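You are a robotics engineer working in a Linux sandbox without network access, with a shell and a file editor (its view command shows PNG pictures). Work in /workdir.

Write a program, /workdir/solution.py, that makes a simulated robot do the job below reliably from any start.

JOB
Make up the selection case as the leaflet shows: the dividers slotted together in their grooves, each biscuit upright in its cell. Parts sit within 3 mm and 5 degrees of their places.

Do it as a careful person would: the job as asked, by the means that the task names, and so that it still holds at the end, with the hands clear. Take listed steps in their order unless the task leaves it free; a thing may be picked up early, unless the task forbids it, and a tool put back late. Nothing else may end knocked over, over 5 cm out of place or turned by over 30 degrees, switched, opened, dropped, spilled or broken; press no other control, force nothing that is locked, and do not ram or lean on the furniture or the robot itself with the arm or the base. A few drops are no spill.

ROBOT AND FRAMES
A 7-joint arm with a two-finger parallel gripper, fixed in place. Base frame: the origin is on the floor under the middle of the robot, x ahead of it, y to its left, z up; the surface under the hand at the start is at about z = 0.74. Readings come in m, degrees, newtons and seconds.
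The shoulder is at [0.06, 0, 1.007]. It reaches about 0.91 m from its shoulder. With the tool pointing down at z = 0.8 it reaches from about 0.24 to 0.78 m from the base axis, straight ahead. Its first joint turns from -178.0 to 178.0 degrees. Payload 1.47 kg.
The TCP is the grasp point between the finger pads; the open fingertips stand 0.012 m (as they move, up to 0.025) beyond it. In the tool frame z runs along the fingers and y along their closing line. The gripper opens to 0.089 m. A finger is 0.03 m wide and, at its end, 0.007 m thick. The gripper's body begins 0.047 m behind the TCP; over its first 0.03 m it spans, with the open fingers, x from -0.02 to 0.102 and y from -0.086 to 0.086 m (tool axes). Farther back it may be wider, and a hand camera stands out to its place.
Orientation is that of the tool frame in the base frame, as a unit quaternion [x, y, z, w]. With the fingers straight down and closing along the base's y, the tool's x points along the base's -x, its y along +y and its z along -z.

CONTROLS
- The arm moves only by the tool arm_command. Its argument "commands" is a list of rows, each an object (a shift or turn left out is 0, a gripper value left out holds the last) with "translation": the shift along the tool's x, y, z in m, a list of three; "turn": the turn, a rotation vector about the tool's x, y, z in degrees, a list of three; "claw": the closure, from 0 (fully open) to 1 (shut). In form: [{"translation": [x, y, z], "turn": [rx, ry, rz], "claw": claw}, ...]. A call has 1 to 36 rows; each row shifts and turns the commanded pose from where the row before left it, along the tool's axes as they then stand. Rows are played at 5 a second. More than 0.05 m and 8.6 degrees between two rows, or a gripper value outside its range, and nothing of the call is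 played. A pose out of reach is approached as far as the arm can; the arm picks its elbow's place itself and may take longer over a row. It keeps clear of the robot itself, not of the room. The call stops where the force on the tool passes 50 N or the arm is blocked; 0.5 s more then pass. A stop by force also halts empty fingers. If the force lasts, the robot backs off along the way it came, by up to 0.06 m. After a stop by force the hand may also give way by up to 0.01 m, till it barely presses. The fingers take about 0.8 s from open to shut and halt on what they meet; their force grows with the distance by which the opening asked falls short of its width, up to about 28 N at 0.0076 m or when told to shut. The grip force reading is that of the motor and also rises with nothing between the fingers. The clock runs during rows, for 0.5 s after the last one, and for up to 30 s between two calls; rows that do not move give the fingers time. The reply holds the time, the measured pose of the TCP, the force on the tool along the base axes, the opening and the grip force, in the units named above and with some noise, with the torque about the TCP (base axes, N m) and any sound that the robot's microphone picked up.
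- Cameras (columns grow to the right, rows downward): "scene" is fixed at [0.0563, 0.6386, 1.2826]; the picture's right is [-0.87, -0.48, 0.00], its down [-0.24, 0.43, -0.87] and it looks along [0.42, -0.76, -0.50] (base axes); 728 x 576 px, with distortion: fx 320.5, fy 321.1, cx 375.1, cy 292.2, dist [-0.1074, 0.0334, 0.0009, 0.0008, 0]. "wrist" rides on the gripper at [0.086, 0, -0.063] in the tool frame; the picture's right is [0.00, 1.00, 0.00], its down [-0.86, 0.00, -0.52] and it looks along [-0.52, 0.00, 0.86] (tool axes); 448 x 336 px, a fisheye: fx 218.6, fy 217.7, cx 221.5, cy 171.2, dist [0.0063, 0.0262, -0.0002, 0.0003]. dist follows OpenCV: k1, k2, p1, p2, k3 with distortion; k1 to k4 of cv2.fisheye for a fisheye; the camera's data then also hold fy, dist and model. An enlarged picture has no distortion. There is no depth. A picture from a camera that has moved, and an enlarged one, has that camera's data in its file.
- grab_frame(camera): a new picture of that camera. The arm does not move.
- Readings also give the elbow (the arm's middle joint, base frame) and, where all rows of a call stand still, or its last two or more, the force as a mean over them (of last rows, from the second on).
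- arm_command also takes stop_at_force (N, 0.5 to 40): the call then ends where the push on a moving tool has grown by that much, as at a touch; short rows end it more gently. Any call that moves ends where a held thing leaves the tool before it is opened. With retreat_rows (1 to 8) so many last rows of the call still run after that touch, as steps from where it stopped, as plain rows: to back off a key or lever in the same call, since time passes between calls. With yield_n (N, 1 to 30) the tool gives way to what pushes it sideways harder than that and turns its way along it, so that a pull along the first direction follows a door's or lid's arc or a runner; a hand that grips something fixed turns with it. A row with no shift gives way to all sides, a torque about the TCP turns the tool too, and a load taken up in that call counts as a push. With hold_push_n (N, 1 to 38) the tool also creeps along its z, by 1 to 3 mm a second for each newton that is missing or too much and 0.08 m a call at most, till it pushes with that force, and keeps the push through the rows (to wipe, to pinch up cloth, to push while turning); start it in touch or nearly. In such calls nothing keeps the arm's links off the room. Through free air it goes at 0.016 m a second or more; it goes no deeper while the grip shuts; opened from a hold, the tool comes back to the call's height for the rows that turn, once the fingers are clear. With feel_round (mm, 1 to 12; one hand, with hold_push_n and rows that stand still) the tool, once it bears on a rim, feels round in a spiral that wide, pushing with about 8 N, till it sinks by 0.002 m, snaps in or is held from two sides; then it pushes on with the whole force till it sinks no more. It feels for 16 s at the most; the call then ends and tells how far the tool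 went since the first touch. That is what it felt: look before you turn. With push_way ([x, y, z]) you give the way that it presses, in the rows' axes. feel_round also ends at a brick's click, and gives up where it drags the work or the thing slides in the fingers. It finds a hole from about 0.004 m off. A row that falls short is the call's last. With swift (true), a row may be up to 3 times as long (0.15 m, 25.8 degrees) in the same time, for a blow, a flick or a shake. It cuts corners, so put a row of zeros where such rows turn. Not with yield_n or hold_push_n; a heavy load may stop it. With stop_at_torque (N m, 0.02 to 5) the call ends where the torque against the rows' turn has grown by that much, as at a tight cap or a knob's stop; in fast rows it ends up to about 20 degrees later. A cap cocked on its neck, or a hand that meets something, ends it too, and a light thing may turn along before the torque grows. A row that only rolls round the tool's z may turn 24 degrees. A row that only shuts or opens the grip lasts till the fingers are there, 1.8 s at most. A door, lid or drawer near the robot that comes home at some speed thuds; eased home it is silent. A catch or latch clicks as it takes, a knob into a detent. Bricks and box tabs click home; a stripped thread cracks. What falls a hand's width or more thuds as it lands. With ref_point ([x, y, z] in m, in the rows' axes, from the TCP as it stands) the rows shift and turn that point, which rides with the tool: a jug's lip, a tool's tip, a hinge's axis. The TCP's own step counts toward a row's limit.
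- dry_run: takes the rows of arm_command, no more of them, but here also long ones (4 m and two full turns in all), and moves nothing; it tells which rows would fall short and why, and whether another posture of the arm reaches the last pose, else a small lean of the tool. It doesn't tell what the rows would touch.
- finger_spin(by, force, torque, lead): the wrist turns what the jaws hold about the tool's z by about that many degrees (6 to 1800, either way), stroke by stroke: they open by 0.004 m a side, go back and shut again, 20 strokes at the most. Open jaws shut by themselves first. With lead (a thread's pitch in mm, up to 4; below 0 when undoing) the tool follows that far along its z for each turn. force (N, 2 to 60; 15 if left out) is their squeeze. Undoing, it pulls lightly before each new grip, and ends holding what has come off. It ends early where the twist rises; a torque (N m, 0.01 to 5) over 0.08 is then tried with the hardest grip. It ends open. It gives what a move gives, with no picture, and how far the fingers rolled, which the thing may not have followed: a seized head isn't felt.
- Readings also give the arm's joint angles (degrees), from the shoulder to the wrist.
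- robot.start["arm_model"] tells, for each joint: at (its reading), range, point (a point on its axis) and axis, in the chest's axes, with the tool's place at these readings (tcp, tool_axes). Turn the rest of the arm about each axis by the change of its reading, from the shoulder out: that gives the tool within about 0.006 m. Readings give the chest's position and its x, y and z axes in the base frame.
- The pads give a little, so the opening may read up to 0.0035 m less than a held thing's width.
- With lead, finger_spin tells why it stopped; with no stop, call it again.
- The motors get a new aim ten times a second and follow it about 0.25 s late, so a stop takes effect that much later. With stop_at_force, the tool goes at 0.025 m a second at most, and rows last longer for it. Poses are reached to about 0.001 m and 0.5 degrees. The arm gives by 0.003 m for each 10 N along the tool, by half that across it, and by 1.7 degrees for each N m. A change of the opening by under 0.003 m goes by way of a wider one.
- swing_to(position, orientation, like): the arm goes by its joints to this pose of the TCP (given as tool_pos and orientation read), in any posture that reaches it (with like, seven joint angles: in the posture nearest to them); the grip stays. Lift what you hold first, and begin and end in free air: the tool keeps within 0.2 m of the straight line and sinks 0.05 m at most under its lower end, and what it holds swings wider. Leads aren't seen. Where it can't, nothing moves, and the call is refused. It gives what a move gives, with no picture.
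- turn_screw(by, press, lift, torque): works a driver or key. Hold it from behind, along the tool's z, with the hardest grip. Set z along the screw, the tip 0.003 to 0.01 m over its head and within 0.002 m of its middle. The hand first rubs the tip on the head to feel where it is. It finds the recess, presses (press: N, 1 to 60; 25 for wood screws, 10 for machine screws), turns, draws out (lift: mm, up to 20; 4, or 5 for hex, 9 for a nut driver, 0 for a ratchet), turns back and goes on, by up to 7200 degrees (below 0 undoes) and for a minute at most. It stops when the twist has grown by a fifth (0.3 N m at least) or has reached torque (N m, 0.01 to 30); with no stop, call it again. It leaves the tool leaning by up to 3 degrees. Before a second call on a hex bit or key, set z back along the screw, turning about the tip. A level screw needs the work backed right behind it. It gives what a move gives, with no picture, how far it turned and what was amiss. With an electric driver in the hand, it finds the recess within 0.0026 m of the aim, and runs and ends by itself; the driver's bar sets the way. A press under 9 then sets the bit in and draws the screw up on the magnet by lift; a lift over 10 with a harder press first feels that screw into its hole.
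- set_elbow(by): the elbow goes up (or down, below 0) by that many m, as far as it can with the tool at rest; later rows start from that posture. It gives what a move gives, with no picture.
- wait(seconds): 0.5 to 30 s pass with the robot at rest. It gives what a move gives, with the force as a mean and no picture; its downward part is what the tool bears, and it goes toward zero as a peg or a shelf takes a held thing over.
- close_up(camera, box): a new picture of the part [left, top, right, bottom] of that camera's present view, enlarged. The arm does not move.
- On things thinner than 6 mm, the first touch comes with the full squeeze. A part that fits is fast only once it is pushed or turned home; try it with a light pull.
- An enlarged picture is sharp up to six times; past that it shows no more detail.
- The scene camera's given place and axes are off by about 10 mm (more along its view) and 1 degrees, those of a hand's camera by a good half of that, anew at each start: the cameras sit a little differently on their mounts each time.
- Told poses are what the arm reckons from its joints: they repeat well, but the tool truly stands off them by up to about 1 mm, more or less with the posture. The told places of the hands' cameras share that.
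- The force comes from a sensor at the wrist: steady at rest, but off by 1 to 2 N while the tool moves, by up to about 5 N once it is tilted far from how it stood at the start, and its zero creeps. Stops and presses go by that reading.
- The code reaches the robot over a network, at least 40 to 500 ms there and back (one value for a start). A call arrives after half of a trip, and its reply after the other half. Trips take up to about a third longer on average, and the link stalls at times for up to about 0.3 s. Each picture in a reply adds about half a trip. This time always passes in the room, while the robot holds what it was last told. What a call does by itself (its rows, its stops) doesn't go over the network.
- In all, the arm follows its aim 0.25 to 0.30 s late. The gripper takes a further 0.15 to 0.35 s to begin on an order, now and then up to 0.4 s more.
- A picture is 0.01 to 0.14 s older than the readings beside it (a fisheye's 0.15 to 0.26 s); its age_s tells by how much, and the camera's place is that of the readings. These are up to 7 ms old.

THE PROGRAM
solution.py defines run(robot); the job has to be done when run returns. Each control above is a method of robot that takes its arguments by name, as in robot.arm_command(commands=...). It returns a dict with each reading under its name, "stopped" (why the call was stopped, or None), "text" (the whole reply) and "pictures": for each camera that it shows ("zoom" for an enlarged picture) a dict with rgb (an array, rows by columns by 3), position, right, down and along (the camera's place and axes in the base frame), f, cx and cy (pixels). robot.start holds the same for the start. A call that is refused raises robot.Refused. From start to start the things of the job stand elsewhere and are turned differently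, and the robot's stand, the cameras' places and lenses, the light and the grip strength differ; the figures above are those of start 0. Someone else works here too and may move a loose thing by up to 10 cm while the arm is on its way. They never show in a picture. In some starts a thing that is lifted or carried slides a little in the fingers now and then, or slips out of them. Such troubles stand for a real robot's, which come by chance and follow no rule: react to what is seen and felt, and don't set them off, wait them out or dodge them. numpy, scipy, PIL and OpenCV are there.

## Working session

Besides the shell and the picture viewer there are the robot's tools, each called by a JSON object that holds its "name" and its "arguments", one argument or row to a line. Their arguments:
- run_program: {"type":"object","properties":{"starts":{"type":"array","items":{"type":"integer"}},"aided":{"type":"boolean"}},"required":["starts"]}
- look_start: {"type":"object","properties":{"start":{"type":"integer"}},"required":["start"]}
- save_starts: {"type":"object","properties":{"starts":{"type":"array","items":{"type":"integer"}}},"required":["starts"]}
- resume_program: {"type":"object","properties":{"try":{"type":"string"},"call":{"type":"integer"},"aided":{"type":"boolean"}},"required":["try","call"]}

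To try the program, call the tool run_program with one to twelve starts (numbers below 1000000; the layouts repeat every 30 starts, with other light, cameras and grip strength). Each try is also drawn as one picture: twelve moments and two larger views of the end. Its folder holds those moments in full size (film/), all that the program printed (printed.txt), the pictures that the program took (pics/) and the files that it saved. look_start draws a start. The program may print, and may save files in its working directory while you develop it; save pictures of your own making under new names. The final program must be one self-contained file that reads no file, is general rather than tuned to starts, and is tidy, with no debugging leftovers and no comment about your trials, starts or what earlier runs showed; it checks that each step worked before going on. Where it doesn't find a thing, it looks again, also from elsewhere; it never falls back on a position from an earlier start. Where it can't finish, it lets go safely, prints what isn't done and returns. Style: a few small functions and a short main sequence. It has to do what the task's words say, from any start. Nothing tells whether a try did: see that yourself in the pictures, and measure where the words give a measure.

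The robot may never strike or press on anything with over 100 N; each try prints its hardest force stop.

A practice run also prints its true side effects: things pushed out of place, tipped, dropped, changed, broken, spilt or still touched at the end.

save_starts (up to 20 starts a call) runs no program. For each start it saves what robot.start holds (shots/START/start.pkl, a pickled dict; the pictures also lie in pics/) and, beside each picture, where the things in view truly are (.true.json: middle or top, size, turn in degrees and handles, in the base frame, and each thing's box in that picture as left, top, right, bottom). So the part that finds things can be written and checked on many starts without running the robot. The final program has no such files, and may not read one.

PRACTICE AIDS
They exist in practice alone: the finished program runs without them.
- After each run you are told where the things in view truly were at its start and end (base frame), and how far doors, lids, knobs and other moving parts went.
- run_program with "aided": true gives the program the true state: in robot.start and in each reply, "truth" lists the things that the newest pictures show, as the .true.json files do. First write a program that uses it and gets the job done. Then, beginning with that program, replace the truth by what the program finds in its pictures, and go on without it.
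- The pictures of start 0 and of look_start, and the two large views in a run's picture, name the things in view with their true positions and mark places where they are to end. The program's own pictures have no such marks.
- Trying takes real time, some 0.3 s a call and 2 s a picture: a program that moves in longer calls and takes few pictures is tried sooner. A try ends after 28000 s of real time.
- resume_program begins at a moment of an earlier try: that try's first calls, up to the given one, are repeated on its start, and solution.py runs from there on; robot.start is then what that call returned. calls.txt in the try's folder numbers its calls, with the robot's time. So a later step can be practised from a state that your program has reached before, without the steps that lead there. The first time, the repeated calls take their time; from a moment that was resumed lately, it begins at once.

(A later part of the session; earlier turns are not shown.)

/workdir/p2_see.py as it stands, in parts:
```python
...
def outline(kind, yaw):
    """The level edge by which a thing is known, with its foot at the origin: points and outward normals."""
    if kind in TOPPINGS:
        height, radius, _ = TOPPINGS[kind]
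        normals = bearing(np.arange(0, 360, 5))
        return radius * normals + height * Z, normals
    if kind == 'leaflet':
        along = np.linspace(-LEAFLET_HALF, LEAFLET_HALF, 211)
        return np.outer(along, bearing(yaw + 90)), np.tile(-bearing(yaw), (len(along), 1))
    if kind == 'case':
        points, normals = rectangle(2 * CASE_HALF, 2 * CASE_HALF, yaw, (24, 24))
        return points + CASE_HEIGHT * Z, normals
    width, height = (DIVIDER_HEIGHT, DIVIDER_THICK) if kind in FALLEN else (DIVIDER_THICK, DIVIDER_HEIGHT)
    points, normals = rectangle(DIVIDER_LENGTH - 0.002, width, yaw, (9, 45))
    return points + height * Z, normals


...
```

```bash
cd /workdir && cat p3_plan.py
```

```text
# ---------------------------------------------------------------- reach and clearance

def slack(poses):
    """How much farther than these poses the arm could stretch."""
    fingers = axes(poses)[..., 2]
    wrist = poses[..., :3] - 0.2468 * fingers - SHOULDER
    along = (wrist * fingers).sum(-1)
    return 0.6488 - np.hypot(along, np.linalg.norm(np.cross(wrist, fingers), axis=-1) - 0.076)


def hand_balls(opening, with_divider):
    """Balls (x, y, z, radius) in the tool frame that cover the fingers, the hand, the camera and the wrist."""
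    tip, pad = fingertip(opening), opening / 2
    balls = [(0.012, pad + 0.003, tip - 0.004, 0.004), (-0.012, pad + 0.003, tip - 0.004, 0.004),
             (0.009, pad + 0.006, tip - 0.018, 0.007), (-0.009, pad + 0.006, tip - 0.018, 0.007),
             (0, pad + 0.003, tip - 0.004, 0.004), (0, pad + 0.005, tip - 0.04, 0.016), (0, pad + 0.02, -0.035, 0.016),
             (0, 0.048 + opening / 4, -0.06, 0.018), (0, 0.02, -0.085, 0.04), (0, 0, -0.14, 0.046), (0, 0, -0.2, 0.05),
             (0, 0, -0.27, 0.065), (0.088, 0.005, -0.068, 0.025), (0.06, 0, -0.11, 0.025)]
    balls += [(x, 0, 0.02, 0.012) for x in (-0.085, -0.045, 0.045, 0.085) if with_divider]
    return np.r_[balls, np.multiply(balls, [1, -1, 1, 1])]


def outside(*excesses):
    """The distance to a convex body from how far points are beyond each of its faces; below 0 inside it."""
    return np.linalg.norm(np.maximum(excesses, 0), axis=0) + np.minimum(np.max(excesses, axis=0), 0)


def backed(poses, distance):
    """The poses drawn back along the fingers."""
    return shifted(poses, -distance * axes(poses)[..., 2])


def reaching(point, beyond, headings, leans, rolls=(0,)):
    """The hand poses that have the point this far beyond the TCP."""
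    return backed(grid(*point[:3, None], wrap(np.array(headings)), leans, rolls).reshape(-1, 6), beyond)


def hover(poses):
    return shifted(poses, 0.045 * Z)


def lookout(poses):
    """The pose above and behind a grasp from which the camera looks down on it."""
    return shifted(poses, 0.06 * Z - 0.06 * bearing(poses[..., 3]))


def scoops(place):
    """The hand poses that have one finger under the top edge of a divider that lies across the case."""
    middle = place[:3] + DIVIDER_THICK / 2 * Z
    return np.r_[reaching(middle, 0.018, [place[3]], [0], [-45]), reaching(middle, 0.018, [place[3] + 180], [0], [45])]


def waypoints(corners, step):
    """Poses along straight lines through the corners, at most a row's length and turn apart."""
    way = [corners[0]]
    for corner in corners[1:]:
        change = corner - way[-1]
        count = int(np.ceil(max(np.linalg.norm(change[:3]) / step, np.linalg.norm(change[3:]) / 7)))
        way += list(np.linspace(way[-1], corner, count + 1)[1:])
    return np.array(way)


# ---------------------------------------------------------------- the robot and its table

class Arm:
    """The robot's moves and pictures."""

    def __init__(self, robot):
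        self.robot, self.reading, self.asked = robot, robot.start, OPEN
        self.mount, self.tint = np.zeros(6), np.ones(3)

    @property
    def pose(self):
        turn = Rotation.from_quat(self.reading['orientation']) * Rotation.from_matrix(FINGERS_DOWN)
        heading, roll, pitch = turn.as_euler('ZXY', degrees=True)
        return np.r_[self.reading['tool_pos'], heading, -pitch, roll]

    @property
    def opening(self):
        return self.reading['gripper_width']

    @property
    def holding(self):
        return self.opening > self.asked + 0.0015

    def unwind(self):
        """Turns the wrist to where it has room to turn both ways."""
        pose = np.array([0.5, -0.1, 1.02, 90, 0, 0])
        self.reading = self.robot.swing_to(position=pose[:3].tolist(), like=[-12, 0, 0, 105, 0, 70, -102],
                                           orientation=Rotation.from_matrix(axes(pose)).as_quat().tolist())

    def play(self, rows, **options):
        """Plays the rows; tells whether a touch ended them."""
        for first in range(0, len(rows), 36):
            self.reading = self.robot.arm_command(commands=rows[first:first + 36], **options)
            stopped = self.reading['stopped']
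            if stopped and 'as was asked' in stopped:
                return True
            if stopped:
                self.reading = self.robot.wait(seconds=1)  # the fingers' reading counts only once they are at rest
                raise Trouble(stopped)
        return False

    def move(self, *corners, step=0.035, **options):
        """Goes along straight lines through the corners; tells whether a touch ended that."""
        way = waypoints([self.pose, *corners], step)
        rows = [{'translation': (axes(a).T @ (b - a)[:3]).tolist(),
                 'turn': Rotation.from_matrix(axes(a).T @ axes(b)).as_rotvec(degrees=True).tolist()}
                for a, b in zip(way, way[1:])]
        touched = self.play(rows + [{}, {}], **options)
        if not touched and np.linalg.norm(self.pose[:3] - way[-1, :3]) > 0.008:
            raise Trouble('the arm fell short of its aim')
        return touched

    def settle(self, pose):
        """Goes to the pose and takes up most of what it is then off by."""
        self.move(pose, step=0.02)
        error = self.pose - pose
        if np.abs(error[:3]).max() > 0.0006 or np.abs(error[3:]).max() > 0.2:
            self.move(pose + error / 2)

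    def lower(self, pose, force=3):
        """Sinks gently to the pose or to a touch; tells how far above the pose it ended."""
        self.move(pose, step=0.003, stop_at_force=force)
        return self.pose[2] - pose[2]

    def grip(self, opening):
        if opening != self.asked:
            self.asked = opening
            self.play([{'claw': 1 - opening / OPEN}])

    def look(self):
        picture = self.robot.grab_frame(camera='wrist')['pictures']['wrist']
        return View(picture, self.pose, self.opening, self.mount, self.tint)


class Bench:
    """What is known of the table, and the choice of poses and ways that keep clear of what stands on it."""

    def __init__(self, arm):
        self.arm, self.case, self.leaflet = arm, None, None
        self.views, self.loose, self.done = [], [], []

    def goal(self, part):
        offset = PITCH * np.array([part.along, part.across]) @ sides(self.case[3])
        foot = TABLE + CASE_HEIGHT if part.kind in FALLEN else CASE_FLOOR
        return np.r_[self.case[:2] + offset[:2], foot, self.case[3] + part.turn]

    def over_case(self, place):
        return np.abs(relative(place, self.case)).max() < CASE_HALF

    def biscuits(self):
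        return [thing.place for thing in self.loose if thing.kind in TOPPINGS and thing.score > 0.3]

    def scan(self, shift):
        """Pictures the whole table from above, and finds the case and the leaflet."""
        self.views = []
        for y in np.linspace(-0.27, 0.39, 4)[::-1 if self.arm.pose[1] > 0.06 else 1]:
            self.travel(np.array([0.6 - shift, y + shift, 1.02, 90, 15, 0]))
            self.views.append(self.arm.look())
        self.find_furniture()

    def find_furniture(self):
        found = [next(candidates(kind, self.views, BENCH_MIDDLE, (*BENCH_SPAN, turn)), None)
                 for kind, turn in (('case', 45), ('leaflet', 24))]
        if not all(thing and thing.score > 0.25 for thing in found):
            raise Trouble('the case or the leaflet is not to be seen')
        case = measure('case', found[0].place, self.views).place
        case[3] = grain_yaw(case, self.views) if self.case is None else self.case[3] + wrap(case[3] - self.case[3], 90)
        self.case, self.leaflet = case, found[1].place

    def case_views(self):
        """Pictures of the whole case from two opposite sides."""
        views = []
        for heading in sorted((90, -90), key=lambda heading: abs(heading - self.arm.pose[3])):
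            poses = np.r_[self.case[:2], 0.9, heading, 0, 0] - np.outer(np.arange(0, 0.2, 0.01), np.eye(6)[0])
            self.travel(poses[np.argmax((slack(poses) > 0.01) & (self.clearance(poses, self.arm.opening) > 0.01))])
            views.append(self.arm.look())
        return views

    def track_case(self, views):
        """Measures the case afresh in close views; tells whether it is still where it was."""
        seen = measure('case', self.case, views)
        steady = apart(seen.place, self.case) < 0.003
        if seen.score >= SEEN:
            self.case = seen.place
        return seen.score >= SEEN and steady

    def tune_camera(self, shift):
        """Learns the camera's colour cast from the grey table, and its true place on the hand from the case."""
        self.scan(shift)
        rgb = np.concatenate([view.picture['rgb'][20:200, 60:330].reshape(-1, 3) for view in self.views]) + 1.0
        self.arm.tint = np.median(rgb / rgb[:, 1:2], axis=0)
        views = [View(view.picture, view.pose, view.opening, np.zeros(6), self.arm.tint)
                 for view in self.views + self.case_views()]
        mount, self.case = calibrate(views, self.case)
        if not all(self.track_case([view]) for view in views[-2:]):
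            raise Trouble('the views of the case disagree')
        self.arm.mount, self.views, self.case = mount, views[:-2], None
        self.find_furniture()
        self.list_loose(STANDING + tuple(TOPPINGS))

    def survey(self, shift=0.0):
        """Looks afresh for all the parts that are still wanted, however they stand or lie."""
        self.scan(shift)
        wanted = {part.kind for part in PARTS if part not in self.done}
        self.list_loose([kind for kind in STANDING + FALLEN + tuple(TOPPINGS) if kind.split()[-1] in wanted])

    def list_loose(self, kinds):
        self.loose = []
        for kind in kinds:
            middle = np.r_[BENCH_MIDDLE[:2], TABLE + 0.002 if kind in TOPPINGS else RACK_FLOOR, 0]
            seen = itertools.islice(candidates(kind, self.views, middle, (*BENCH_SPAN, 90)), 40)
            self.loose += list(itertools.islice(filter(self.plausible, seen), 4))

    def plausible(self, thing):
        """Rules out the leaflet's prints, parts that are already home, and shadows along walls and dividers."""
        kind, place, _ = thing
        back, side = relative(place, self.leaflet)
        if back > -0.01 and abs(side) < LEAFLET_HALF + 0.01:
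            return False
        if kind in TOPPINGS:
            home = any(apart(place, self.goal(part)) < 0.02 for part in self.done if part.kind == kind)
            return not home and has_topping(kind, place, self.views)
        lines = [self.goal(part) for part in self.done + [Part('wall', *wall) for wall in CASE_WALLS]]
        lines += [other.place for other in self.loose if other.score > 0.36]
        return not any((np.abs(relative(place, line)) < [0.07, 0.017]).all() and abs(wrap(place[3] - line[3], 180)) < 7
                       for line in lines)

    def take_guess(self, kind):
        """The likeliest place of a loose thing of this kind, struck off the list; one in the case comes first."""
        best = max((thing for thing in self.loose if thing.kind.endswith(kind)), default=None,
                   key=lambda thing: thing.score + 0.3 * self.over_case(thing.place) * (thing.score > 0.32))
        self.loose = [thing for thing in self.loose if thing is not best]
        return best

    def free_spot(self, place, grasp):
        """A plain piece of table or tray, within easy reach, to which a far biscuit can be brought."""
        right = min(other[1] for other in self.biscuits() + [place])
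        plane = grid(np.arange(0.45, 0.78, 0.003), np.arange(right - 0.03, place[1] + 0.15, 0.003), [TABLE])[:, :, 0]
        shade = np.log(np.nan_to_num(top_view(self.views, plane))[..., 2] + 10)
        rough = ndimage.maximum_filter(ndimage.gaussian_gradient_magnitude(shade, 1), 21, mode='constant', cval=1)
        spots, rough = plane[::2, ::2].reshape(-1, 3), rough[::2, ::2].ravel()
        poses = shifted(np.tile(grasp, (len(spots), 1)), spots - place[:3])
        cost = self.effort(poses, 0.054, place) + 1000 * rough + 100 * np.abs(apart(spots, SHOULDER) - 0.6)
        return np.r_[spots[cost.argmin()], 0]

    def bridge(self, kind):
        """How a fallen divider is best laid across the case, so that a finger gets under it in the middle cell."""
        def awkwardness(part):
            return self.effort(scoops(self.goal(part)), 0.026, self.case).min() + 10 * self.goal(part)[:2] @ [-1, 0]

        return min((Part(kind, *-0.22 * sides(turn)[1, :2], turn) for turn in range(0, 360, 90)), key=awkwardness)

    def clearance(self, poses, opening, target=None):
        """The hand's room in each pose: from the leaflet and, near a target, from the low things round that."""
        balls = hand_balls(opening, opening < 0.025)
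        points = poses[:, None, :3] + balls[:, :3] @ axes(poses).swapaxes(1, 2)
        height = points[..., 2] - TABLE
        back, side = np.moveaxis(relative(points, self.leaflet), -1, 0)
        cos, sin, _ = bearing(LEAFLET_SLANT)
        gaps = [outside(height * sin - back * cos, np.abs(side) - LEAFLET_HALF, height - LEAFLET_HEIGHT) - 0.006]
        if target is not None:
            gaps.append(height + 0.004)
            gaps += [outside(apart(points, other) - BISCUIT_RADIUS, points[..., 2] - other[2] - BISCUIT_HEIGHT)
                     for other in self.biscuits() if apart(other, target) > 0.025]
            if not self.over_case(target):
                gaps.append(outside(np.abs(relative(points, self.case)).max(-1) - CASE_HALF, height - CASE_HEIGHT))
        return (np.min(gaps, axis=0) - balls[:, 3]).min(1)

    def effort(self, poses, opening, target):
        """How awkward it is to work on the target in each pose; FORBIDDEN or more where it can't be done."""
        stages = (poses, hover(poses), lookout(poses))
        room = np.min([self.clearance(stage, opening, target) for stage in stages], axis=0)
        reach = np.min([slack(stage) for stage in stages], axis=0)
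        x, y, _, heading, lean, roll = poses.T
        twist = np.abs(heading - np.degrees(np.arctan2(y, x - SHOULDER[0])))
        turning = np.abs(np.abs(heading) - 90) + np.abs(heading - self.arm.pose[3])
        barred = (self.clearance(poses, opening) < -0.004) | (reach < 0.006) | (twist > 140)
        return np.abs(lean) + 5 * np.abs(roll) + 0.02 * turning + 4000 * np.maximum(0.008 - room, 0) + FORBIDDEN * barred

    def choose(self, poses, opening, target, extra=0):
        effort = self.effort(poses, opening, target)
        if effort.min() >= FORBIDDEN:
            raise OutOfReach('the hand cannot get there')
        return poses[(effort + extra).argmin()]

    def travel(self, goal):
        """Takes the shortest way, over the things on the table, that leaves the leaflet alone."""
        def cost(corners):
            way = waypoints(corners, 0.015)
            cramped = np.maximum(0.02 - self.clearance(way, self.arm.opening), 0) if self.leaflet is not None else 0
            strained = 5 * np.maximum(0.003 - slack(way), 0) + np.maximum(0.22 - apart(way, SHOULDER), 0)
            return apart(way[1:], way[:-1]).sum() + 2000 * ((cramped + strained) ** 2).sum()

        first, last = (shifted(pose, max(TRAVEL_HEIGHT - pose[2], 0) * Z) for pose in (self.arm.pose, goal))
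        detours = [0 * Z] + [length * bearing(angle) for length in (0.05, 0.12, 0.22) for angle in (180, 215)]
        ways = ([first, shifted(first, a), shifted(last, b), last] for a in detours for b in detours)
        self.arm.move(*min(ways, key=cost), goal)
```

```bash
cd /workdir && cat p4_job.py; cat p9_log.py; cat build.py
```

```text
# ---------------------------------------------------------------- handling

# The hand poses in which a thing can be taken, and the fingers' opening as they come, hold and leave.
Hold = namedtuple('Hold', 'poses wide shut free')


def hold_for(bench, thing):
    kind, place, _ = thing
    foot, lengthwise = place[:3], place[3] + np.array([0, 180])
    if kind in STANDING:
        return Hold(reaching(foot + 0.018 * Z, 0.014, lengthwise, range(0, 36, 5), (0, -3, 3)), 0.026, 0.0, 0.02)
    if kind in FALLEN:
        return Hold(reaching(foot - 0.001 * Z, 0.0247, lengthwise, range(0, 36, 5)), 0.033, 0.02, 0.033)
    if bench.over_case(place) and foot[2] < CASE_FLOOR + 0.005:
        inward = -np.clip(wrap(relative(place, bench.case), PITCH), -0.0015, 0.0015) @ sides(bench.case[3])
        poses = reaching(foot + inward + 0.018 * Z, 0.0237, bench.case[3] + np.arange(0, 360, 90), range(0, 21, 5))
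        return Hold(poses, 0.0425, 0.033, 0.0425)
    headings = range(-150, 151, 10)
    return Hold(np.r_[reaching(foot + 0.0155 * Z, 0.0237, headings, range(0, 21, 5)),
                      reaching(foot + 0.0175 * Z, 0.018, headings, range(25, 71, 5))], 0.054, 0.034, 0.0425)


def landings(thing, grasp, goal):
    """The hand poses that bring a thing, taken with this grasp, onto the goal."""
    kind, place, _ = thing
    if kind in FALLEN:
        turns = np.array([180 * (abs(wrap(grasp[3] - place[3])) > 90)])
    else:
        turns = np.arange(0, 360, 180 if kind in STANDING else 90)
    held, headings = grasp[:3] - place[:3], wrap(goal[3] + turns)
    points = goal[:3] + held @ bearing(grasp[3]) * bearing(headings) + held[2] * Z
    return np.c_[points, headings, np.tile([grasp[4], 0], (len(headings), 1))]


def plan_grasp(bench, thing, part):
    """The grasp that suits both the taking and the placing."""
    hold, goal = hold_for(bench, thing), bench.goal(bench.bridge(thing.kind) if thing.kind in FALLEN else part)
    ends = np.concatenate([landings(thing, grasp, goal) for grasp in hold.poses])
    placing = bench.effort(ends, hold.free, goal).reshape(len(hold.poses), -1).min(1)
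    return bench.choose(hold.poses, hold.wide, thing.place, np.minimum(placing, 100))


def approach(arm, bench, guess, part):
    """Confirms and measures a thing from two sides. Gives it, with the hand over its grasp, or else None."""
    bench.travel(lookout(plan_grasp(bench, guess, part)))
    arm.grip(hold_for(bench, guess).wide)
    views = [arm.look()]
    kinds = [kind for kind in SEARCHES if kind.endswith(part.kind)]
    thing = max((sight(kind, guess.place, views[0]) for kind in kinds), key=lambda thing: thing.score)
    if thing.score < SEEN:
        return None
    if thing.kind in FALLEN:
        thing = top_to_left(thing, views[0])
    bench.travel(hover(plan_grasp(bench, thing, part)))
    views.append(arm.look())
    if bench.over_case(thing.place):
        bench.track_case(views)
    thing = measure(thing.kind, thing.place, views, free_height=True)
    return thing if thing.score >= SEEN else None


def find(arm, bench, part):
    """Goes to a thing of the part's kind, and looks round afresh where there is none as expected."""
    for shift, tries in ((None, 1), (0.0, 4), (0.06, 6)):
        if shift is not None:
            bench.survey(shift)
        for _ in range(tries):
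            guess = bench.take_guess(part.kind)
            with contextlib.suppress(OutOfReach):
                thing = guess and approach(arm, bench, guess, part)
                if thing:
                    return thing
    raise Missing('it is not to be found within reach')


def sits_at(thing, goal, tolerance):
    period = 360 if thing.kind in FALLEN else 180
    aligned = thing.kind in TOPPINGS or abs(wrap(thing.place[3] - goal[3], period)) < 5
    return thing.score >= SEEN and aligned and apart(thing.place, goal) < tolerance and thing.place[2] - goal[2] < 0.005


def release(arm, opening):
    arm.grip(opening)
    arm.move(backed(arm.pose, 0.022), hover(arm.pose), step=0.02)


def pick(arm, bench, grasp, hold):
    """Takes hold and lifts; gives the pose in which the fingers shut."""
    if np.abs(arm.pose - hover(grasp))[3:].max() > 3:
        bench.travel(hover(grasp))
    arm.grip(hold.wide)
    arm.settle(backed(grasp, 0.022 + 0.01 * (abs(grasp[5]) > 10)))
    short = arm.lower(grasp, force=4)
    if short < 0.01:
        if short > 0.0015:
            arm.move(shifted(arm.pose, 0.001 * Z))
        arm.grip(hold.shut)
    grasp = arm.pose
    if not arm.holding:
        release(arm, hold.wide)
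        raise Trouble('the fingers did not get hold of it')
    arm.move(shifted(grasp, 0.025 * Z), step=0.01)
    return grasp


def set_down(arm, bench, pose, opening):
    bench.travel(hover(pose))
    arm.lower(shifted(pose, -0.002 * Z))
    release(arm, opening)


def carry(arm, bench, part, thing, grasp, opening):
    """Brings the held thing over its goal, and gives its landing pose once the case is seen to be there."""
    def landing():
        return bench.choose(landings(thing, grasp, bench.goal(part)), opening, bench.goal(part))

    for attempt in range(5):
        bench.travel(hover(landing()))
        if not arm.holding:
            raise Trouble('it slipped out of the fingers')
        if bench.track_case([arm.look()]):
            return landing()
        if attempt % 2:
            bench.survey()
    raise Trouble('the case cannot be measured')


def slot_in(arm, landing):
    """Pushes a divider home; where it catches, it is tried a little farther along."""
    for nudge in (0, 0.0015, -0.0015, 0.003, -0.003):
        aim = shifted(landing, nudge * bearing(landing[3]) - 0.002 * Z)
        arm.settle(shifted(aim, 0.033 * Z))
        height = arm.lower(aim, force=5)
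        for _ in range(2):
            if height > 0.006:
                height = arm.lower(aim, force=6)
        if height < 0.01:
            return
    raise Trouble('the divider does not go into its grooves')


def stand_in(arm, landing):
    """Lowers a thing in the case, as deep as the fingers fit between the walls."""
    tips = landing[2] + fingertip(arm.opening) * axes(landing)[2, 2] - CASE_FLOOR
    aim = shifted(landing, max(0.018 - tips, 0) * Z)
    arm.settle(shifted(aim, 0.03 * Z))
    if arm.lower(aim) > 0.009 and arm.lower(aim) > 0.009:
        raise Trouble('something is in its way in the case')


def bring(arm, bench, part, thing):
    """Takes the thing to the part's place, or to a halt on the way there. Gives it as it should then stand."""
    hold, grasp = hold_for(bench, thing), plan_grasp(bench, thing, part)
    if thing.kind in FALLEN and sits_at(thing, bench.goal(bench.bridge(thing.kind)), 0.004):
        hold = Hold(scoops(thing.place), 0.026, 0.0, 0.02)
        grasp = bench.choose(hold.poses, hold.wide, thing.place)
        thing = Thing(part.kind, shifted(grasp[:4], -0.028 * Z), thing.score)
    elif thing.kind in FALLEN:
        part = bench.bridge(thing.kind)
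    grasp = pick(arm, bench, grasp, hold)
    try:
        if part.kind in TOPPINGS and grasp[4] > 22:  # a hand that leans so far does not fit into a cell
            spot = bench.free_spot(thing.place, grasp)
            set_down(arm, bench, shifted(grasp, spot[:3] - thing.place[:3]), hold.wide)
            return Thing(part.kind, spot, 1.0)
        landing = carry(arm, bench, part, thing, grasp, hold.free)
        (slot_in if part.kind in STANDING else stand_in)(arm, landing)
        release(arm, hold.free)
        return Thing(part.kind, bench.goal(part), 1.0)
    finally:
        if arm.holding:
            set_down(arm, bench, grasp, hold.wide)


def install(arm, bench, part):
    """Fetches the part and puts it in the case, till it is seen to sit in its place; tells whether it does."""
    for attempt in range(8):
        try:
            thing = find(arm, bench, part)
            tolerance = 0.004 if part.kind in STANDING else 0.002 if attempt < 4 else 0.0025
            if thing.kind == part.kind and sits_at(thing, bench.goal(part), tolerance):
                bench.done.append(part)
                return True
            moved = bring(arm, bench, part, thing)
            bench.loose.append(moved)
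        except Trouble as trouble:
            print(f'{part}: {trouble}')
            if isinstance(trouble, Missing):
                break
            bench.loose = []
    return False


# ---------------------------------------------------------------- the job

def get_ready(arm, bench):
    arm.unwind()
    for shift in (0.0, 0.0, 0.06):
        with contextlib.suppress(Trouble):
            return bench.tune_camera(shift)
    raise Trouble('the case cannot be made out')


def fill_case(arm, bench):
    for part in PARTS:
        if part not in bench.done and not install(arm, bench, part) and part.kind in STANDING:
            raise Trouble('the biscuits cannot go in without the dividers')


def look_over(bench):
    """Strikes from what is done the biscuits that no longer seem to sit in their places."""
    views = bench.case_views()
    if not bench.track_case(views):
        bench.survey()
    for part in [part for part in bench.done if part.kind in TOPPINGS]:
        if not sits_at(measure(part.kind, bench.goal(part), views), bench.goal(part), 0.0025):
            yield part


def run(robot):
    arm = Arm(robot)
    bench = Bench(arm)
    try:
        get_ready(arm, bench)
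        fill_case(arm, bench)
        for part in list(look_over(bench)):
            bench.done.remove(part)
            bench.loose.append(Thing(part.kind, bench.goal(part), 1.0))
            install(arm, bench, part)
    except (Trouble, robot.Refused) as trouble:
        print(f'Stopped: {trouble}')
    with contextlib.suppress(Trouble, robot.Refused):
        bench.travel(np.array([0.5, 0.0, 1.0, np.clip(arm.pose[3], -90, 90), 0, 0]))
    left = [str(part) for part in PARTS if part not in bench.done]
    print('Not done: ' + ', '.join(left) if left else 'The selection case is made up.')


# ================= development only =================
import pickle as _pk, traceback as _tb, time as _time
np.set_printoptions(suppress=True, linewidth=220, precision=4)
_N={'selection case':'case','cream divider':'cream','black divider':'black','lemon round':'lemon','jam drop':'jam','chocolate cup':'chocolate','pistachio macaron':'pistachio','iced gem':'gem'}
_f=open('trace.txt','w'); _G={'truth':[],'log':[],'t':0,'tag':''}; _print=print
def _w(*a): _print('%6.1f'%_G['t'],*a,file=_f,flush=True)
def print(*a): _print(*a); _w('PRINT',*a)
def _true(kind,p):
    T=[t for t in _G['truth'] if _N.get(t['name'])==kind.split()[-1]]
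    return min(T,key=lambda t:np.hypot(*(np.array(t['centre'][:2])-p[:2]))) if T else None
def _err(th):
    t=_true(th.kind,th.place); s='%s %s s%.2f'%(th.kind,th.place,th.score)
    if t: s+=' err %s dyaw %.1f tilt %s'%(((th.place[:3]-np.r_[t['centre'][:2],t['foot_top_z'][0]])*1e3).round(1),wrap(th.place[3]-t['yaw'],180)*(th.kind not in TOPPINGS),t['tilt'])
    return s
def _hook(owner,name,before=None,after=None):
    get=(lambda:owner[name]) if isinstance(owner,dict) else (lambda:getattr(owner,name))
    try: fn=get()
    except (KeyError,AttributeError): return
    def g(*a,**k):
        if before: before(*a,**k)
        old=_G['tag']; _G['tag']=old+'/'+name
        try: r=fn(*a,**k)
        finally: _G['tag']=old
        if after: after(r,*a,**k)
        return r
    owner.__setitem__(name,g) if isinstance(owner,dict) else setattr(owner,name,g)
class _Robot:
    def __init__(s,r): s.r=r; s.start=r.start; s.Refused=r.Refused
    def __getattr__(s,n):
        def g(**k):
            r=getattr(s.r,n)(**k); _G['t']=r.get('time_s',_G['t'])
            if r.get('truth') and n=='grab_frame': _G['truth']=r['truth']
            if 'short' in r['text']: _w('SHORT',r['text'][:300],r['joint angles'])
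            if 'thud' in r['text'] or 'click' in r['text']: _w('SOUND',r['text'][-120:])
            if r.get('stopped') and 'as was asked' not in r['stopped']: _w('STOP',r['stopped'][:80],r['tool_pos'],r['gripper_width'])
            return r
        return g
def _looked(v,arm):
    _G['log'].append(dict(v.picture,rgb=cv2.imencode('.png',v.picture['rgb'])[1],tag=_G['tag'],part=tuple(_G.get('part',())),pose=v.pose,width=v.opening,mount=arm.mount,tint=arm.tint,truth=_G['truth'],time=_G['t'],joints=arm.reading['joint angles']))
_g=globals()
_hook(Arm,'look',after=_looked)
_hook(Bench,'__init__',after=lambda r,b,a:_G.update(bench=b,arm=a))
_hook(Arm,'lower',after=lambda r,a,p,**k:_w('   lower',((a.pose-p)[:3]*1e3).round(1),a.reading['ft_force']))
_hook(Bench,'scan',before=lambda *a:_w('scan'))
_hook(Bench,'list_loose',after=lambda r,b,*a:_w('loose',' '.join('%s(%.2f,%.2f)%.2f'%(t.kind[:3]+t.kind[4:7]*(' ' in t.kind),*t.place[:2],t.score) for t in b.loose)))
_hook(Bench,'free_spot',after=lambda r,*a:_w('  spot',r))
_hook(_g,'calibrate',after=lambda r,*a:_w('cal',r))
_hook(_g,'measure',after=lambda r,*a,**k:'sight' in _G['tag'] or _w('  measure',len(_G['log'])-1,_G['tag'].split('/')[-1],_err(r)))
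_hook(_g,'sight',after=lambda r,*a,**k:_w('  sight',len(_G['log'])-1,_err(r)))
_hook(_g,'install',before=lambda a,b,p:(_G.update(part=p),_w('INSTALL',tuple(p))))
_hook(_g,'pick',after=lambda r,a,*x:_w('  picked',r,a.opening,a.reading['grasp_force']))
_hook(_g,'sits_at',after=lambda r,t,g,tol:apart(t.place,g)<0.03 and _w('  SITS',r,t.kind,(np.r_[relative(t.place,g),t.place[2]-g[2]]*1e3).round(1),'s%.2f'%t.score))
_hook(_g,'top_to_left',after=lambda r,*a:_w('  top_to_left',r.place))
for _n in ('set_down','look_over'): _hook(_g,_n,before=lambda *a,_n=_n,**k:_w('  '+_n.upper()))
#INJECT
_run=run
def run(robot):
    try:
        _run(_Robot(robot)); _G['arm'].look(); b=_G['bench']; C=_true('case',b.case)
        if C:
            b.case=np.r_[C['centre'][:2],TABLE,b.case[3]+wrap(C['yaw']-b.case[3],180)]; o=[]
            for p in PARTS:
                g=b.goal(p); t=_true(p.kind,g); o.append((np.linalg.norm(np.r_[t['centre'][:2],t['foot_top_z'][0]]-g[:3])*1e3,t['tilt']) if t else (999,0))
            _w('END',np.array(o)[:,0].round(1),'tilt',np.array(o)[:,1].max(),'cpu',round(_time.process_time()))
    except Exception: _w('CRASH',_tb.format_exc())
    finally: _pk.dump(_G['log'],open('log.pkl','wb'))
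import sys
s=''.join(open(f).read() for f in ('p1_core.py','p2_see.py','p3_plan.py','p4_job.py'))
if sys.argv[1:]!=['final']: s+=open('p9_log.py').read().replace('#INJECT',''.join(open(f).read() for f in sys.argv[1:]))
open('solution.py','w').write(s); compile(s,'solution.py','exec'); print(s.count('\n'),'lines')
```

```bash
cd /workdir && sed -i 's/        height, radius, _ = TOPPINGS\[kind\]/        height, radius = TOPPINGS[kind][:2]/' p2_see.py && cat dev.py ed.py rep.py t_tum.py inj_turn.py; ls; cat inj.py 2>/dev/null
```

```text
import pickle,numpy as np,cv2,sys,time
from mont import mont
np.set_printoptions(suppress=True, linewidth=220, precision=2)
for f in ('p1_core.py','p2_see.py','p3_plan.py'):
    try: exec(compile(open(f).read(),f,'exec'))
    except FileNotFoundError: pass
def data():
    F=pickle.load(open('fish.pkl','rb')); M=pickle.load(open('mounts.pkl','rb'))
    for r in F:
        for p in F[r]: p['mount'],p['tint']=M[r]; p['run']=r[9:]
    return F
def V(p,cal=True): return View(p,p['pose'],p['width'],p['mount']*cal,p['tint'])
def place(t): return np.r_[t['centre'][:2],t['foot_top_z'][0],t['yaw']]
def true(p,name,near=None):
    near=p['pose'] if near is None else near
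    return min((place(t) for t in p['truth'] if t['name']==name),key=lambda q:apart(q,near))
N={'selection case':'case','cream divider':'cream','black divider':'black','lemon round':'lemon','jam drop':'jam','chocolate cup':'chocolate','pistachio macaron':'pistachio','iced gem':'gem'}
def logs(*pre):
    import glob
    from lib import load
    out={}
    for q in pre:
        for d in sorted(glob.glob(f'runs/{q}*')):
            r=d[5:]; out[r]=load(r)
            for i,p in enumerate(out[r]): p['mount'],p['tint']=out[r][-1]['mount'],out[r][-1]['tint']; p['run']=r; p['i']=i
    return out
def truths(p,kind): return [place(t) for t in p['truth'] if N.get(t['name'])==kind]
def scans(L):
    S=[p for p in L if p['tag'].endswith('scan')]; return [S[i:i+4] for i in range(0,len(S)-3,4)]
def bgr(p): return p['rgb'][...,::-1].copy()
def crop(p,c,R=30,k=3,pts=()):
    v=V(p); c=v.pixels(c).round().astype(int)
    im=cv2.resize(cv2.getRectSubPix(bgr(p),(2*R+1,2*R+1),(float(c[0]),float(c[1]))),None,fx=k,fy=k,interpolation=cv2.INTER_CUBIC)
    for q in (v.pixels(pts) if len(pts) else ()): cv2.circle(im,tuple(((q-c+R+0.5)*k-0.5).round().astype(int)),1,(255,0,0),-1)
    return im
def sub(f,a,b):
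    s=open(f).read(); assert s.count(a)>=1,(f,a); open(f,'w').write(s.replace(a,b,1))
def between(f,a,b,new):
    s=open(f).read(); i=s.index(a); j=s.index(b,i) if b else len(s); open(f,'w').write(s[:i]+new+s[j:])
import sys,glob,re
for f in sorted(glob.glob(f'runs/{sys.argv[1]}*/trace.txt'),key=lambda f:int(re.search(r'start(\d+)',f)[1])):
    T=open(f).read().split('\n'); print(f.split('/')[1],'scans',sum(l.endswith(' scan') for l in T),'picks',sum(' picked' in l for l in T),'miss',sum(' sight' in l and 'fallen' not in l and float(re.search(r' s(-?[\d.]+)',l[14:])[1])<0.18 for l in T))
    for i,l in enumerate(T):
        if re.search('PRINT (?!The sel)|SHORT|SOUND|END|SITS False|top_to_left',l): print('  ',l[:170])
        if 'CRASH' in l: print('\n'.join(T[-6:]))
from dev import *
D=logs('013','012'); out={}
for L in D.values():
    for a,b in zip(L,L[1:]):
        if not(a['part'] and a['part'][0] in TOPPINGS and a['width']>0.042 and abs(b['width']-a['width'])<0.002 and 0.04<apart(a['pose'],b['pose'])<0.08 and a['tag'] in('/lookout','/install') and b['tag'] in ('/hover','/install')): continue
        k=a['part'][0]
        TT=[[t for t in p['truth'] if N.get(t['name'])==k and apart(place(t),b['pose'])<0.025] for p in (a,b)]
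        if not all(TT) or TT[0][0]['centre']!=TT[1][0]['centre']: continue
        T=TT[0][0]; g=np.r_[T['centre'][:2],0.746 if a['width']<0.045 else 0.742,0]; va,vb=V(a),V(b)
        s=sight(k,g,va); m=measure(k,s.place,[va,vb],True); C=list(cups('tumbled '+k,[va],g,(0.05,0.05))); C=min(C,key=lambda c:apart(c.place,g),default=None)
        cls='up' if T['tilt']<10 else 'down' if T['tilt']>160 else 'side'
        out.setdefault((k,cls),[]).append((s.score,m.score,dough_gap(m,vb),apart(C.place,g)*1e3 if C else 99))
for key in sorted(out):
    o=np.array(out[key]); print(key,len(o),*(n+str(np.percentile(o[:,i],[0,50,100]).round(2).tolist()) for i,n in enumerate(('s','m','dough','cup'))))
def run(robot):
    arm=Arm(robot); bench=Bench(arm); get_ready(arm,bench)
    def tr(kind,p):
        t=_true(kind,p); return np.r_[t['centre'][:2],t['foot_top_z'][0],t['yaw']],t['tilt']
    def pics(kind,p,h):
        g=reaching(p[:3]+0.0155*Z,0.0237,[h],[0])[0]
        _G['tag']='/lookout'; bench.travel(lookout(g)); arm.grip(0.054); arm.look(); p,tilt=tr(kind,p)
        g=reaching(p[:3]+0.0155*Z,0.0237,[h],[0])[0]
        _G['tag']='/hover'; bench.travel(hover(g)); arm.look(); _G['tag']=''; return tr(kind,p)
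    state={}
    for kind in TOPPINGS:
        best=None
        for t in bench.loose:
            if t.kind!=kind or t.score<0.33 or bench.over_case(t.place): continue
            H=range(-150,151,10); c=t.place[:3]+0.02*Z
            e=bench.effort(reaching(c,0.016,H,[-25]),0.054,t.place)+bench.effort(reaching(c,0.016,H,[55]),0.054,t.place)
            if best is None or e.min()<best[0]: best=(e.min(),t.place,H[e.argmin()])
        _w(kind,best)
        if best and best[0]<160: state[kind]=best[1:]
    for k in range(4):
        for kind,(p,h) in list(state.items()):
            _G['part']=(kind,k,0)
            try:
                p,tilt=pics(kind,p,np.clip(h+(0,90,20,45)[k]*(-1 if h>0 else 1),-100,100))
                a,b=reaching(p[:3]+0.017*Z,0.016,[h],[-25,55])
                g=pick(arm,bench,a,Hold(None,0.054,0.033,0.054)); w=arm.opening
                arm.move(shifted(b,0.02*Z)); s=arm.lower(shifted(b,-0.004*Z),force=2); release(arm,0.054); arm.look(); q,t2=tr(kind,p)
                _w('STROKE',kind,k,'tilt',tilt,'->',t2,'w',w,'short %.1f'%(s*1e3),'moved',(relative(q,np.r_[p[:3],h])*1e3).round(),_true(kind,p)['foot_top_z'],'joints',arm.reading['joint angles'])
                state[kind]=(q,h)
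            except Trouble as e: _w('STROKE',kind,k,e)
        if k<3: bench.scan(0.02*k)
    bench.travel(np.array([0.5,0,1,90,0,0]))
aided.py
base.py
bis.pkl
build.py
col.pkl
col2.pkl
data.py
dev.py
div.pkl
ed.py
fish.pkl
g2.py
geo.py
inj_turn.py
lay.pkl
lib.py
mont.py
mounts.pkl
off.pkl
old
p1_core.py
p2_see.py
p3_plan.py
p4_job.py
p9_log.py
pics
rep.py
runs
scoop_test.py
shots
solution.py
start0
sv.pkl
t_bias.py
t_bias2.py
t_bias3.py
t_bias4.py
t_bias5.py
t_bis.py
t_bis2.py
t_cal.py
t_col.py
t_col2.py
t_det.py
t_det2.py
t_det3.py
t_det4.py
t_det5.py
t_div.py
t_div2.py
t_fing.py
t_fit.py
t_fit2.py
t_plan.py
t_tum.py
t_x.py
tab.py
```

```bash
cd /workdir; ls tries 2>/dev/null | tail -20
```

```text
(no output)
```

```bash
cd /workdir && python3 t_tum.py; grep -h STROKE runs/013*/trace.txt | cut -c1-200 | head -50
```

```text
('chocolate', 'down') 1 s[0.0, 0.0, 0.0] m[-0.07, -0.07, -0.07] dough[0.69, 0.69, 0.69] cup[1.05, 1.05, 1.05]
('chocolate', 'side') 3 s[0.0, 0.0, 0.0] m[-0.08, -0.02, -0.02] dough[-2.06, -0.85, 0.68] cup[7.47, 9.92, 10.25]
('chocolate', 'up') 48 s[0.52, 0.61, 0.71] m[0.4, 0.49, 0.61] dough[-0.17, -0.06, 0.07] cup[0.02, 1.03, 99.0]
('gem', 'down') 2 s[0.17, 0.27, 0.37] m[0.1, 0.1, 0.11] dough[0.95, 0.99, 1.04] cup[1.0, 1.11, 1.22]
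('gem', 'side') 6 s[0.0, 0.0, 0.0] m[0.05, 0.07, 0.1] dough[0.61, 0.72, 0.94] cup[6.74, 8.84, 10.87]
('gem', 'up') 49 s[0.3, 0.37, 0.43] m[0.27, 0.31, 0.36] dough[-0.02, 0.03, 0.22] cup[0.02, 0.61, 99.0]
('jam', 'down') 3 s[0.0, 0.02, 0.04] m[0.01, 0.02, 0.03] dough[0.93, 0.94, 0.96] cup[0.61, 0.87, 1.72]
('jam', 'side') 4 s[0.02, 0.03, 0.05] m[0.03, 0.04, 0.04] dough[-0.29, 0.6, 0.96] cup[6.28, 9.09, 10.31]
('jam', 'up') 48 s[0.29, 0.42, 0.53] m[0.33, 0.39, 0.46] dough[-0.13, -0.01, 0.11] cup[99.0, 99.0, 99.0]
('lemon', 'side') 5 s[0.1, 0.13, 0.14] m[0.07, 0.09, 0.12] dough[0.36, 0.91, 0.99] cup[5.42, 6.44, 7.5]
('lemon', 'up') 31 s[0.37, 0.47, 0.51] m[0.33, 0.45, 0.53] dough[-0.04, 0.08, 0.31] cup[0.21, 1.34, 4.11]
('pistachio', 'down') 3 s[0.0, 0.0, 0.0] m[0.21, 0.21, 0.22] dough[1.02, 1.03, 1.04] cup[0.29, 0.53, 0.86]
('pistachio', 'side') 6 s[0.0, 0.08, 0.22] m[0.04, 0.05, 0.13] dough[0.78, 0.83, 0.91] cup[4.91, 8.45, 10.06]
('pistachio', 'up') 38 s[0.35, 0.42, 0.49] m[0.29, 0.33, 0.37] dough[0.54, 0.74, 0.93] cup[99.0, 99.0, 99.0]
  63.0 STROKE lemon 0 tilt 0 -> 82 w 0.0391 short 6.4 moved [ 7. -2.] [0.729, 0.789] joints [-43.1, 63.4, 28.5, 64.3, 31.9, 67.6, -113.0]
  92.8 STROKE jam 0 tilt 0 -> 180 w 0.04 short 4.2 moved [-110.   -2.] [0.74, 0.767] joints [117.8, 68.5, -76.4, 136.3, 22.7, 64.8, 103.2]
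 118.4 STROKE pistachio 0 tilt 0 -> 82 w 0.0391 short 6.4 moved [ 2. -5.] [0.738, 0.789] joints [91.5, 73.3, -73.6, 109.2, 19.6, 68.2, 100.0]
 143.0 STROKE gem 0 tilt 0 -> 82 w 0.0397 short 7.2 moved [ 3. -2.] [0.733, 0.793] joints [73.6, 78.3, -72.8, 89.8, 19.6, 70.5, 97.2]
 175.2 STROKE lemon 1 the fingers did not get hold of it
 203.2 STROKE jam 1 tilt 180 -> 82 w 0.0391 short 9.3 moved [-3.  0.] [0.729, 0.789] joints [117.1, 73.9, -76.6, 117.4, 25.4, 81.5, 107.4]
 233.5 STROKE pistachio 1 tilt 82 -> 180 w 0.0391 short 11.9 moved [-9. -5.] [0.744, 0.771] joints [168.6, -48.0, -125.7, 105.2, -68.7, 104.9, 159.9]
 263.2 STROKE gem 1 tilt 82 -> 180 w 0.0391 short 17.0 moved [-15.  -2.] [0.744, 0.771] joints [169.8, -59.6, -125.2, 86.5, -81.1, 110.0, 149.2]
 291.6 STROKE lemon 2 the fingers did not get hold of it
 321.8 STROKE jam 2 tilt 82 -> 0 w 0.0391 short 21.8 moved [-8. -1.] [0.74, 0.767] joints [104.2, 46.7, -59.1, 117.6, -0.1, 76.4, 129.9]
 348.6 STROKE pistachio 2 tilt 180 -> 82 w 0.0383 short 9.8 moved [-4. -3.] [0.738, 0.789] joints [88.8, 61.6, -66.5, 110.2, 6.2, 66.7, 110.6]
 374.5 STROKE gem 2 tilt 180 -> 82 w 0.0391 short 8.7 moved [-5.  0.] [0.733, 0.793] joints [70.5, 70.4, -64.8, 88.3, 8.4, 70.5, 104.5]
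 405.2 STROKE lemon 3 the fingers did not get hold of it
 433.4 STROKE jam 3 tilt 0 -> 82 w 0.0391 short 14.8 moved [0. 0.] [0.729, 0.789] joints [116.1, 70.8, -75.6, 115.4, 22.5, 82.5, 110.1]
 460.3 STROKE pistachio 3 tilt 82 -> 9 w 0.0383 short 11.8 moved [-6.  3.] [0.743, 0.777] joints [93.7, 72.9, -73.5, 110.0, 19.4, 68.9, 101.2]
 488.0 STROKE gem 3 tilt 82 -> 0 w 0.0391 short 15.2 moved [-7.  1.] [0.744, 0.771] joints [72.2, 76.0, -69.6, 87.0, 15.8, 71.7, 100.8]
  50.2 STROKE jam 0 the fingers did not get hold of it
  77.3 STROKE chocolate 0 tilt 0 -> 82 w 0.0384 short 7.5 moved [ 4. -1.] [0.734, 0.785] joints [52.3, 65.9, -29.4, 58.7, -26.2, 77.4, 115.4]
 103.7 STROKE pistachio 0 tilt 0 -> 82 w 0.0389 short 8.1 moved [ 3. -3.] [0.733, 0.793] joints [36.9, 58.2, -48.2, 89.6, -20.1, 50.9, 108.0]
 129.7 STROKE gem 0 tilt 0 -> 82 w 0.0389 short 6.6 moved [4. 0.] [0.734, 0.785] joints [65.4, 14.6, -42.6, 143.7, -47.0, 61.0, 148.8]
 174.0 STROKE jam 1 tilt 0 -> 82 w 0.0389 short 7.2 moved [3. 0.] [0.733, 0.793] joints [152.0, -45.2, -138.1, 101.1, -82.7, 87.4, 139.9]
 199.4 STROKE chocolate 1 the arm fell short of its aim
 230.6 STROKE pistachio 1 tilt 82 -> 180 w 0.0379 short 17.6 moved [-14.  -3.] [0.744, 0.771] joints [138.9, -75.8, -105.9, 87.4, -115.9, 112.7, 129.0]
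 260.2 STROKE gem 1 tilt 82 -> 180 w 0.0384 short 12.5 moved [-11.  -1.] [0.74, 0.767] joints [129.7, -42.2, -103.1, 140.0, -75.6, 101.7, 166.8]
 305.9 STROKE jam 2 tilt 82 -> 180 w 0.0389 short 16.7 moved [-13.  -1.] [0.744, 0.771] joints [149.9, -46.2, -135.6, 101.7, -84.4, 88.7, 140.5]
 328.7 STROKE chocolate 2 the fingers did not get hold of it
 353.3 STROKE pistachio 2 tilt 180 -> 82 w 0.0384 short 8.5 moved [-4. -2.] [0.733, 0.793] joints [156.0, -55.5, -137.4, 83.9, -87.2, 91.3, 132.8]
 380.1 STROKE gem 2 tilt 180 -> 82 w 0.0384 short 8.0 moved [-4. -1.] [0.734, 0.785] joints [142.8, -25.1, -116.6, 140.3, -65.9, 86.4, 163.1]
 424.6 STROKE jam 3 tilt 180 -> 82 w 0.0389 short 7.5 moved [-4.  0.] [0.733, 0.793] joints [153.5, -46.0, -137.3, 100.2, -82.3, 89.2, 140.5]
 447.9 STROKE chocolate 3 the fingers did not get hold of it
 473.6 STROKE pistachio 3 tilt 82 -> 0 w 0.0379 short 15.4 moved [-6.  0.] [0.744, 0.771] joints [157.1, -56.2, -137.9, 83.1, -86.9, 91.8, 133.3]
 501.0 STROKE gem 3 tilt 82 -> 0 w 0.0384 short 11.9 moved [-5.  0.] [0.74, 0.767] joints [91.3, 27.0, -66.1, 144.6, -31.8, 53.3, 138.3]
  56.6 STROKE lemon 0 the fingers did not get hold of it
  84.6 STROKE jam 0 tilt 0 -> 82 w 0.0391 short 6.1 moved [3. 1.] [0.734, 0.785] joints [34.3, 16.7, 7.1, 133.8, -40.7, 77.6, 158.9]
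 111.8 STROKE chocolate 0 tilt 0 -> 82 w 0.0399 short 8.6 moved [ 4. -2.] [0.729, 0.789] joints [37.3, 40.6, -45.2, 114.9, -43.3, 42.7, 124.6]
 139.6 STROKE pistachio 0 tilt 0 -> 82 w 0.0395 short 8.9 moved [4. 2.] [0.738, 0.789] joints [41.3, 56.7, -40.7, 83.5, -22.7, 63.3, 115.1]
 167.0 STROKE gem 0 tilt 0 -> 82 w 0.0395 short 7.7 moved [ 4. -2.] [0.729, 0.789] joints [81.7, 37.9, -39.3, 112.0, -16.3, 77.3, 139.4]
 213.7 STROKE lemon 1 tilt 0 -> 82 w 0.0391 short 7.9 moved [3. 0.] [0.738, 0.789] joints [65.7, 86.1, -78.7, 103.2, 33.7, 53.3, 77.9]
 244.4 STROKE jam 1 tilt 82 -> 180 w 0.0391 short 10.2 moved [-13.   0.] [0.74, 0.767] joints [119.4, 71.1, -76.8, 135.5, 25.1, 67.3, 102.3]
 275.3 STROKE chocolate 1 tilt 82 -> 180 w 0.0391 short 17.0 moved [-14.   0.] [0.74, 0.767] joints [142.5, -39.6, -138.1, 111.2, -85.6, 80.9, 141.0]
 305.6 STROKE pistachio 1 tilt 82 -> 180 w 0.0391 short 9.9 moved [-13.   0.] [0.744, 0.771] joints [164.1, -60.9, -132.3, 78.3, -87.2, 100.8, 136.2]
 333.7 STROKE gem 1 the arm fell short of its aim
 371.6 STROKE lemon 2 the fingers did not get hold of it
 401.0 STROKE jam 2 tilt 180 -> 82 w 0.0391 short 8.8 moved [-4.  0.] [0.734, 0.785] joints [169.1, -29.9, -124.1, 130.1, -53.2, 93.1, 170.3]
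 429.6 STROKE chocolate 2 tilt 180 -> 82 w 0.0391 short 8.8 moved [-5.  1.] [0.729, 0.789] joints [144.1, -39.2, -137.9, 111.3, -84.5, 81.7, 141.3]
 457.4 STROKE pistachio 2 tilt 180 -> 105 w 0.0391 short 8.6 moved [6. 1.] [0.738, 0.791] joints [165.7, -60.9, -132.2, 77.3, -86.5, 101.5, 136.5]
 487.4 STROKE gem 2 tilt 0 -> 82 w 0.0391 short 7.9 moved [2. 1.] [0.738, 0.789] joints [171.6, -73.0, -117.1, 66.9, -98.5, 116.1, 137.0]
 524.0 STROKE lemon 3 the fingers did not get hold of it
 551.6 STROKE jam 3 tilt 82 -> 0 w 0.0391 short 10.0 moved [-7.  0.] [0.74, 0.767] joints [97.0, 30.6, -55.1, 133.7, -17.4, 66.3, 140.3]
 580.3 STROKE chocolate 3 tilt 82 -> 17 w 0.0391 short 21.5 moved [-4.  0.] [0.737, 0.78] joints [145.5, -38.5, -138.9, 111.1, -83.3, 81.5, 141.6]
```

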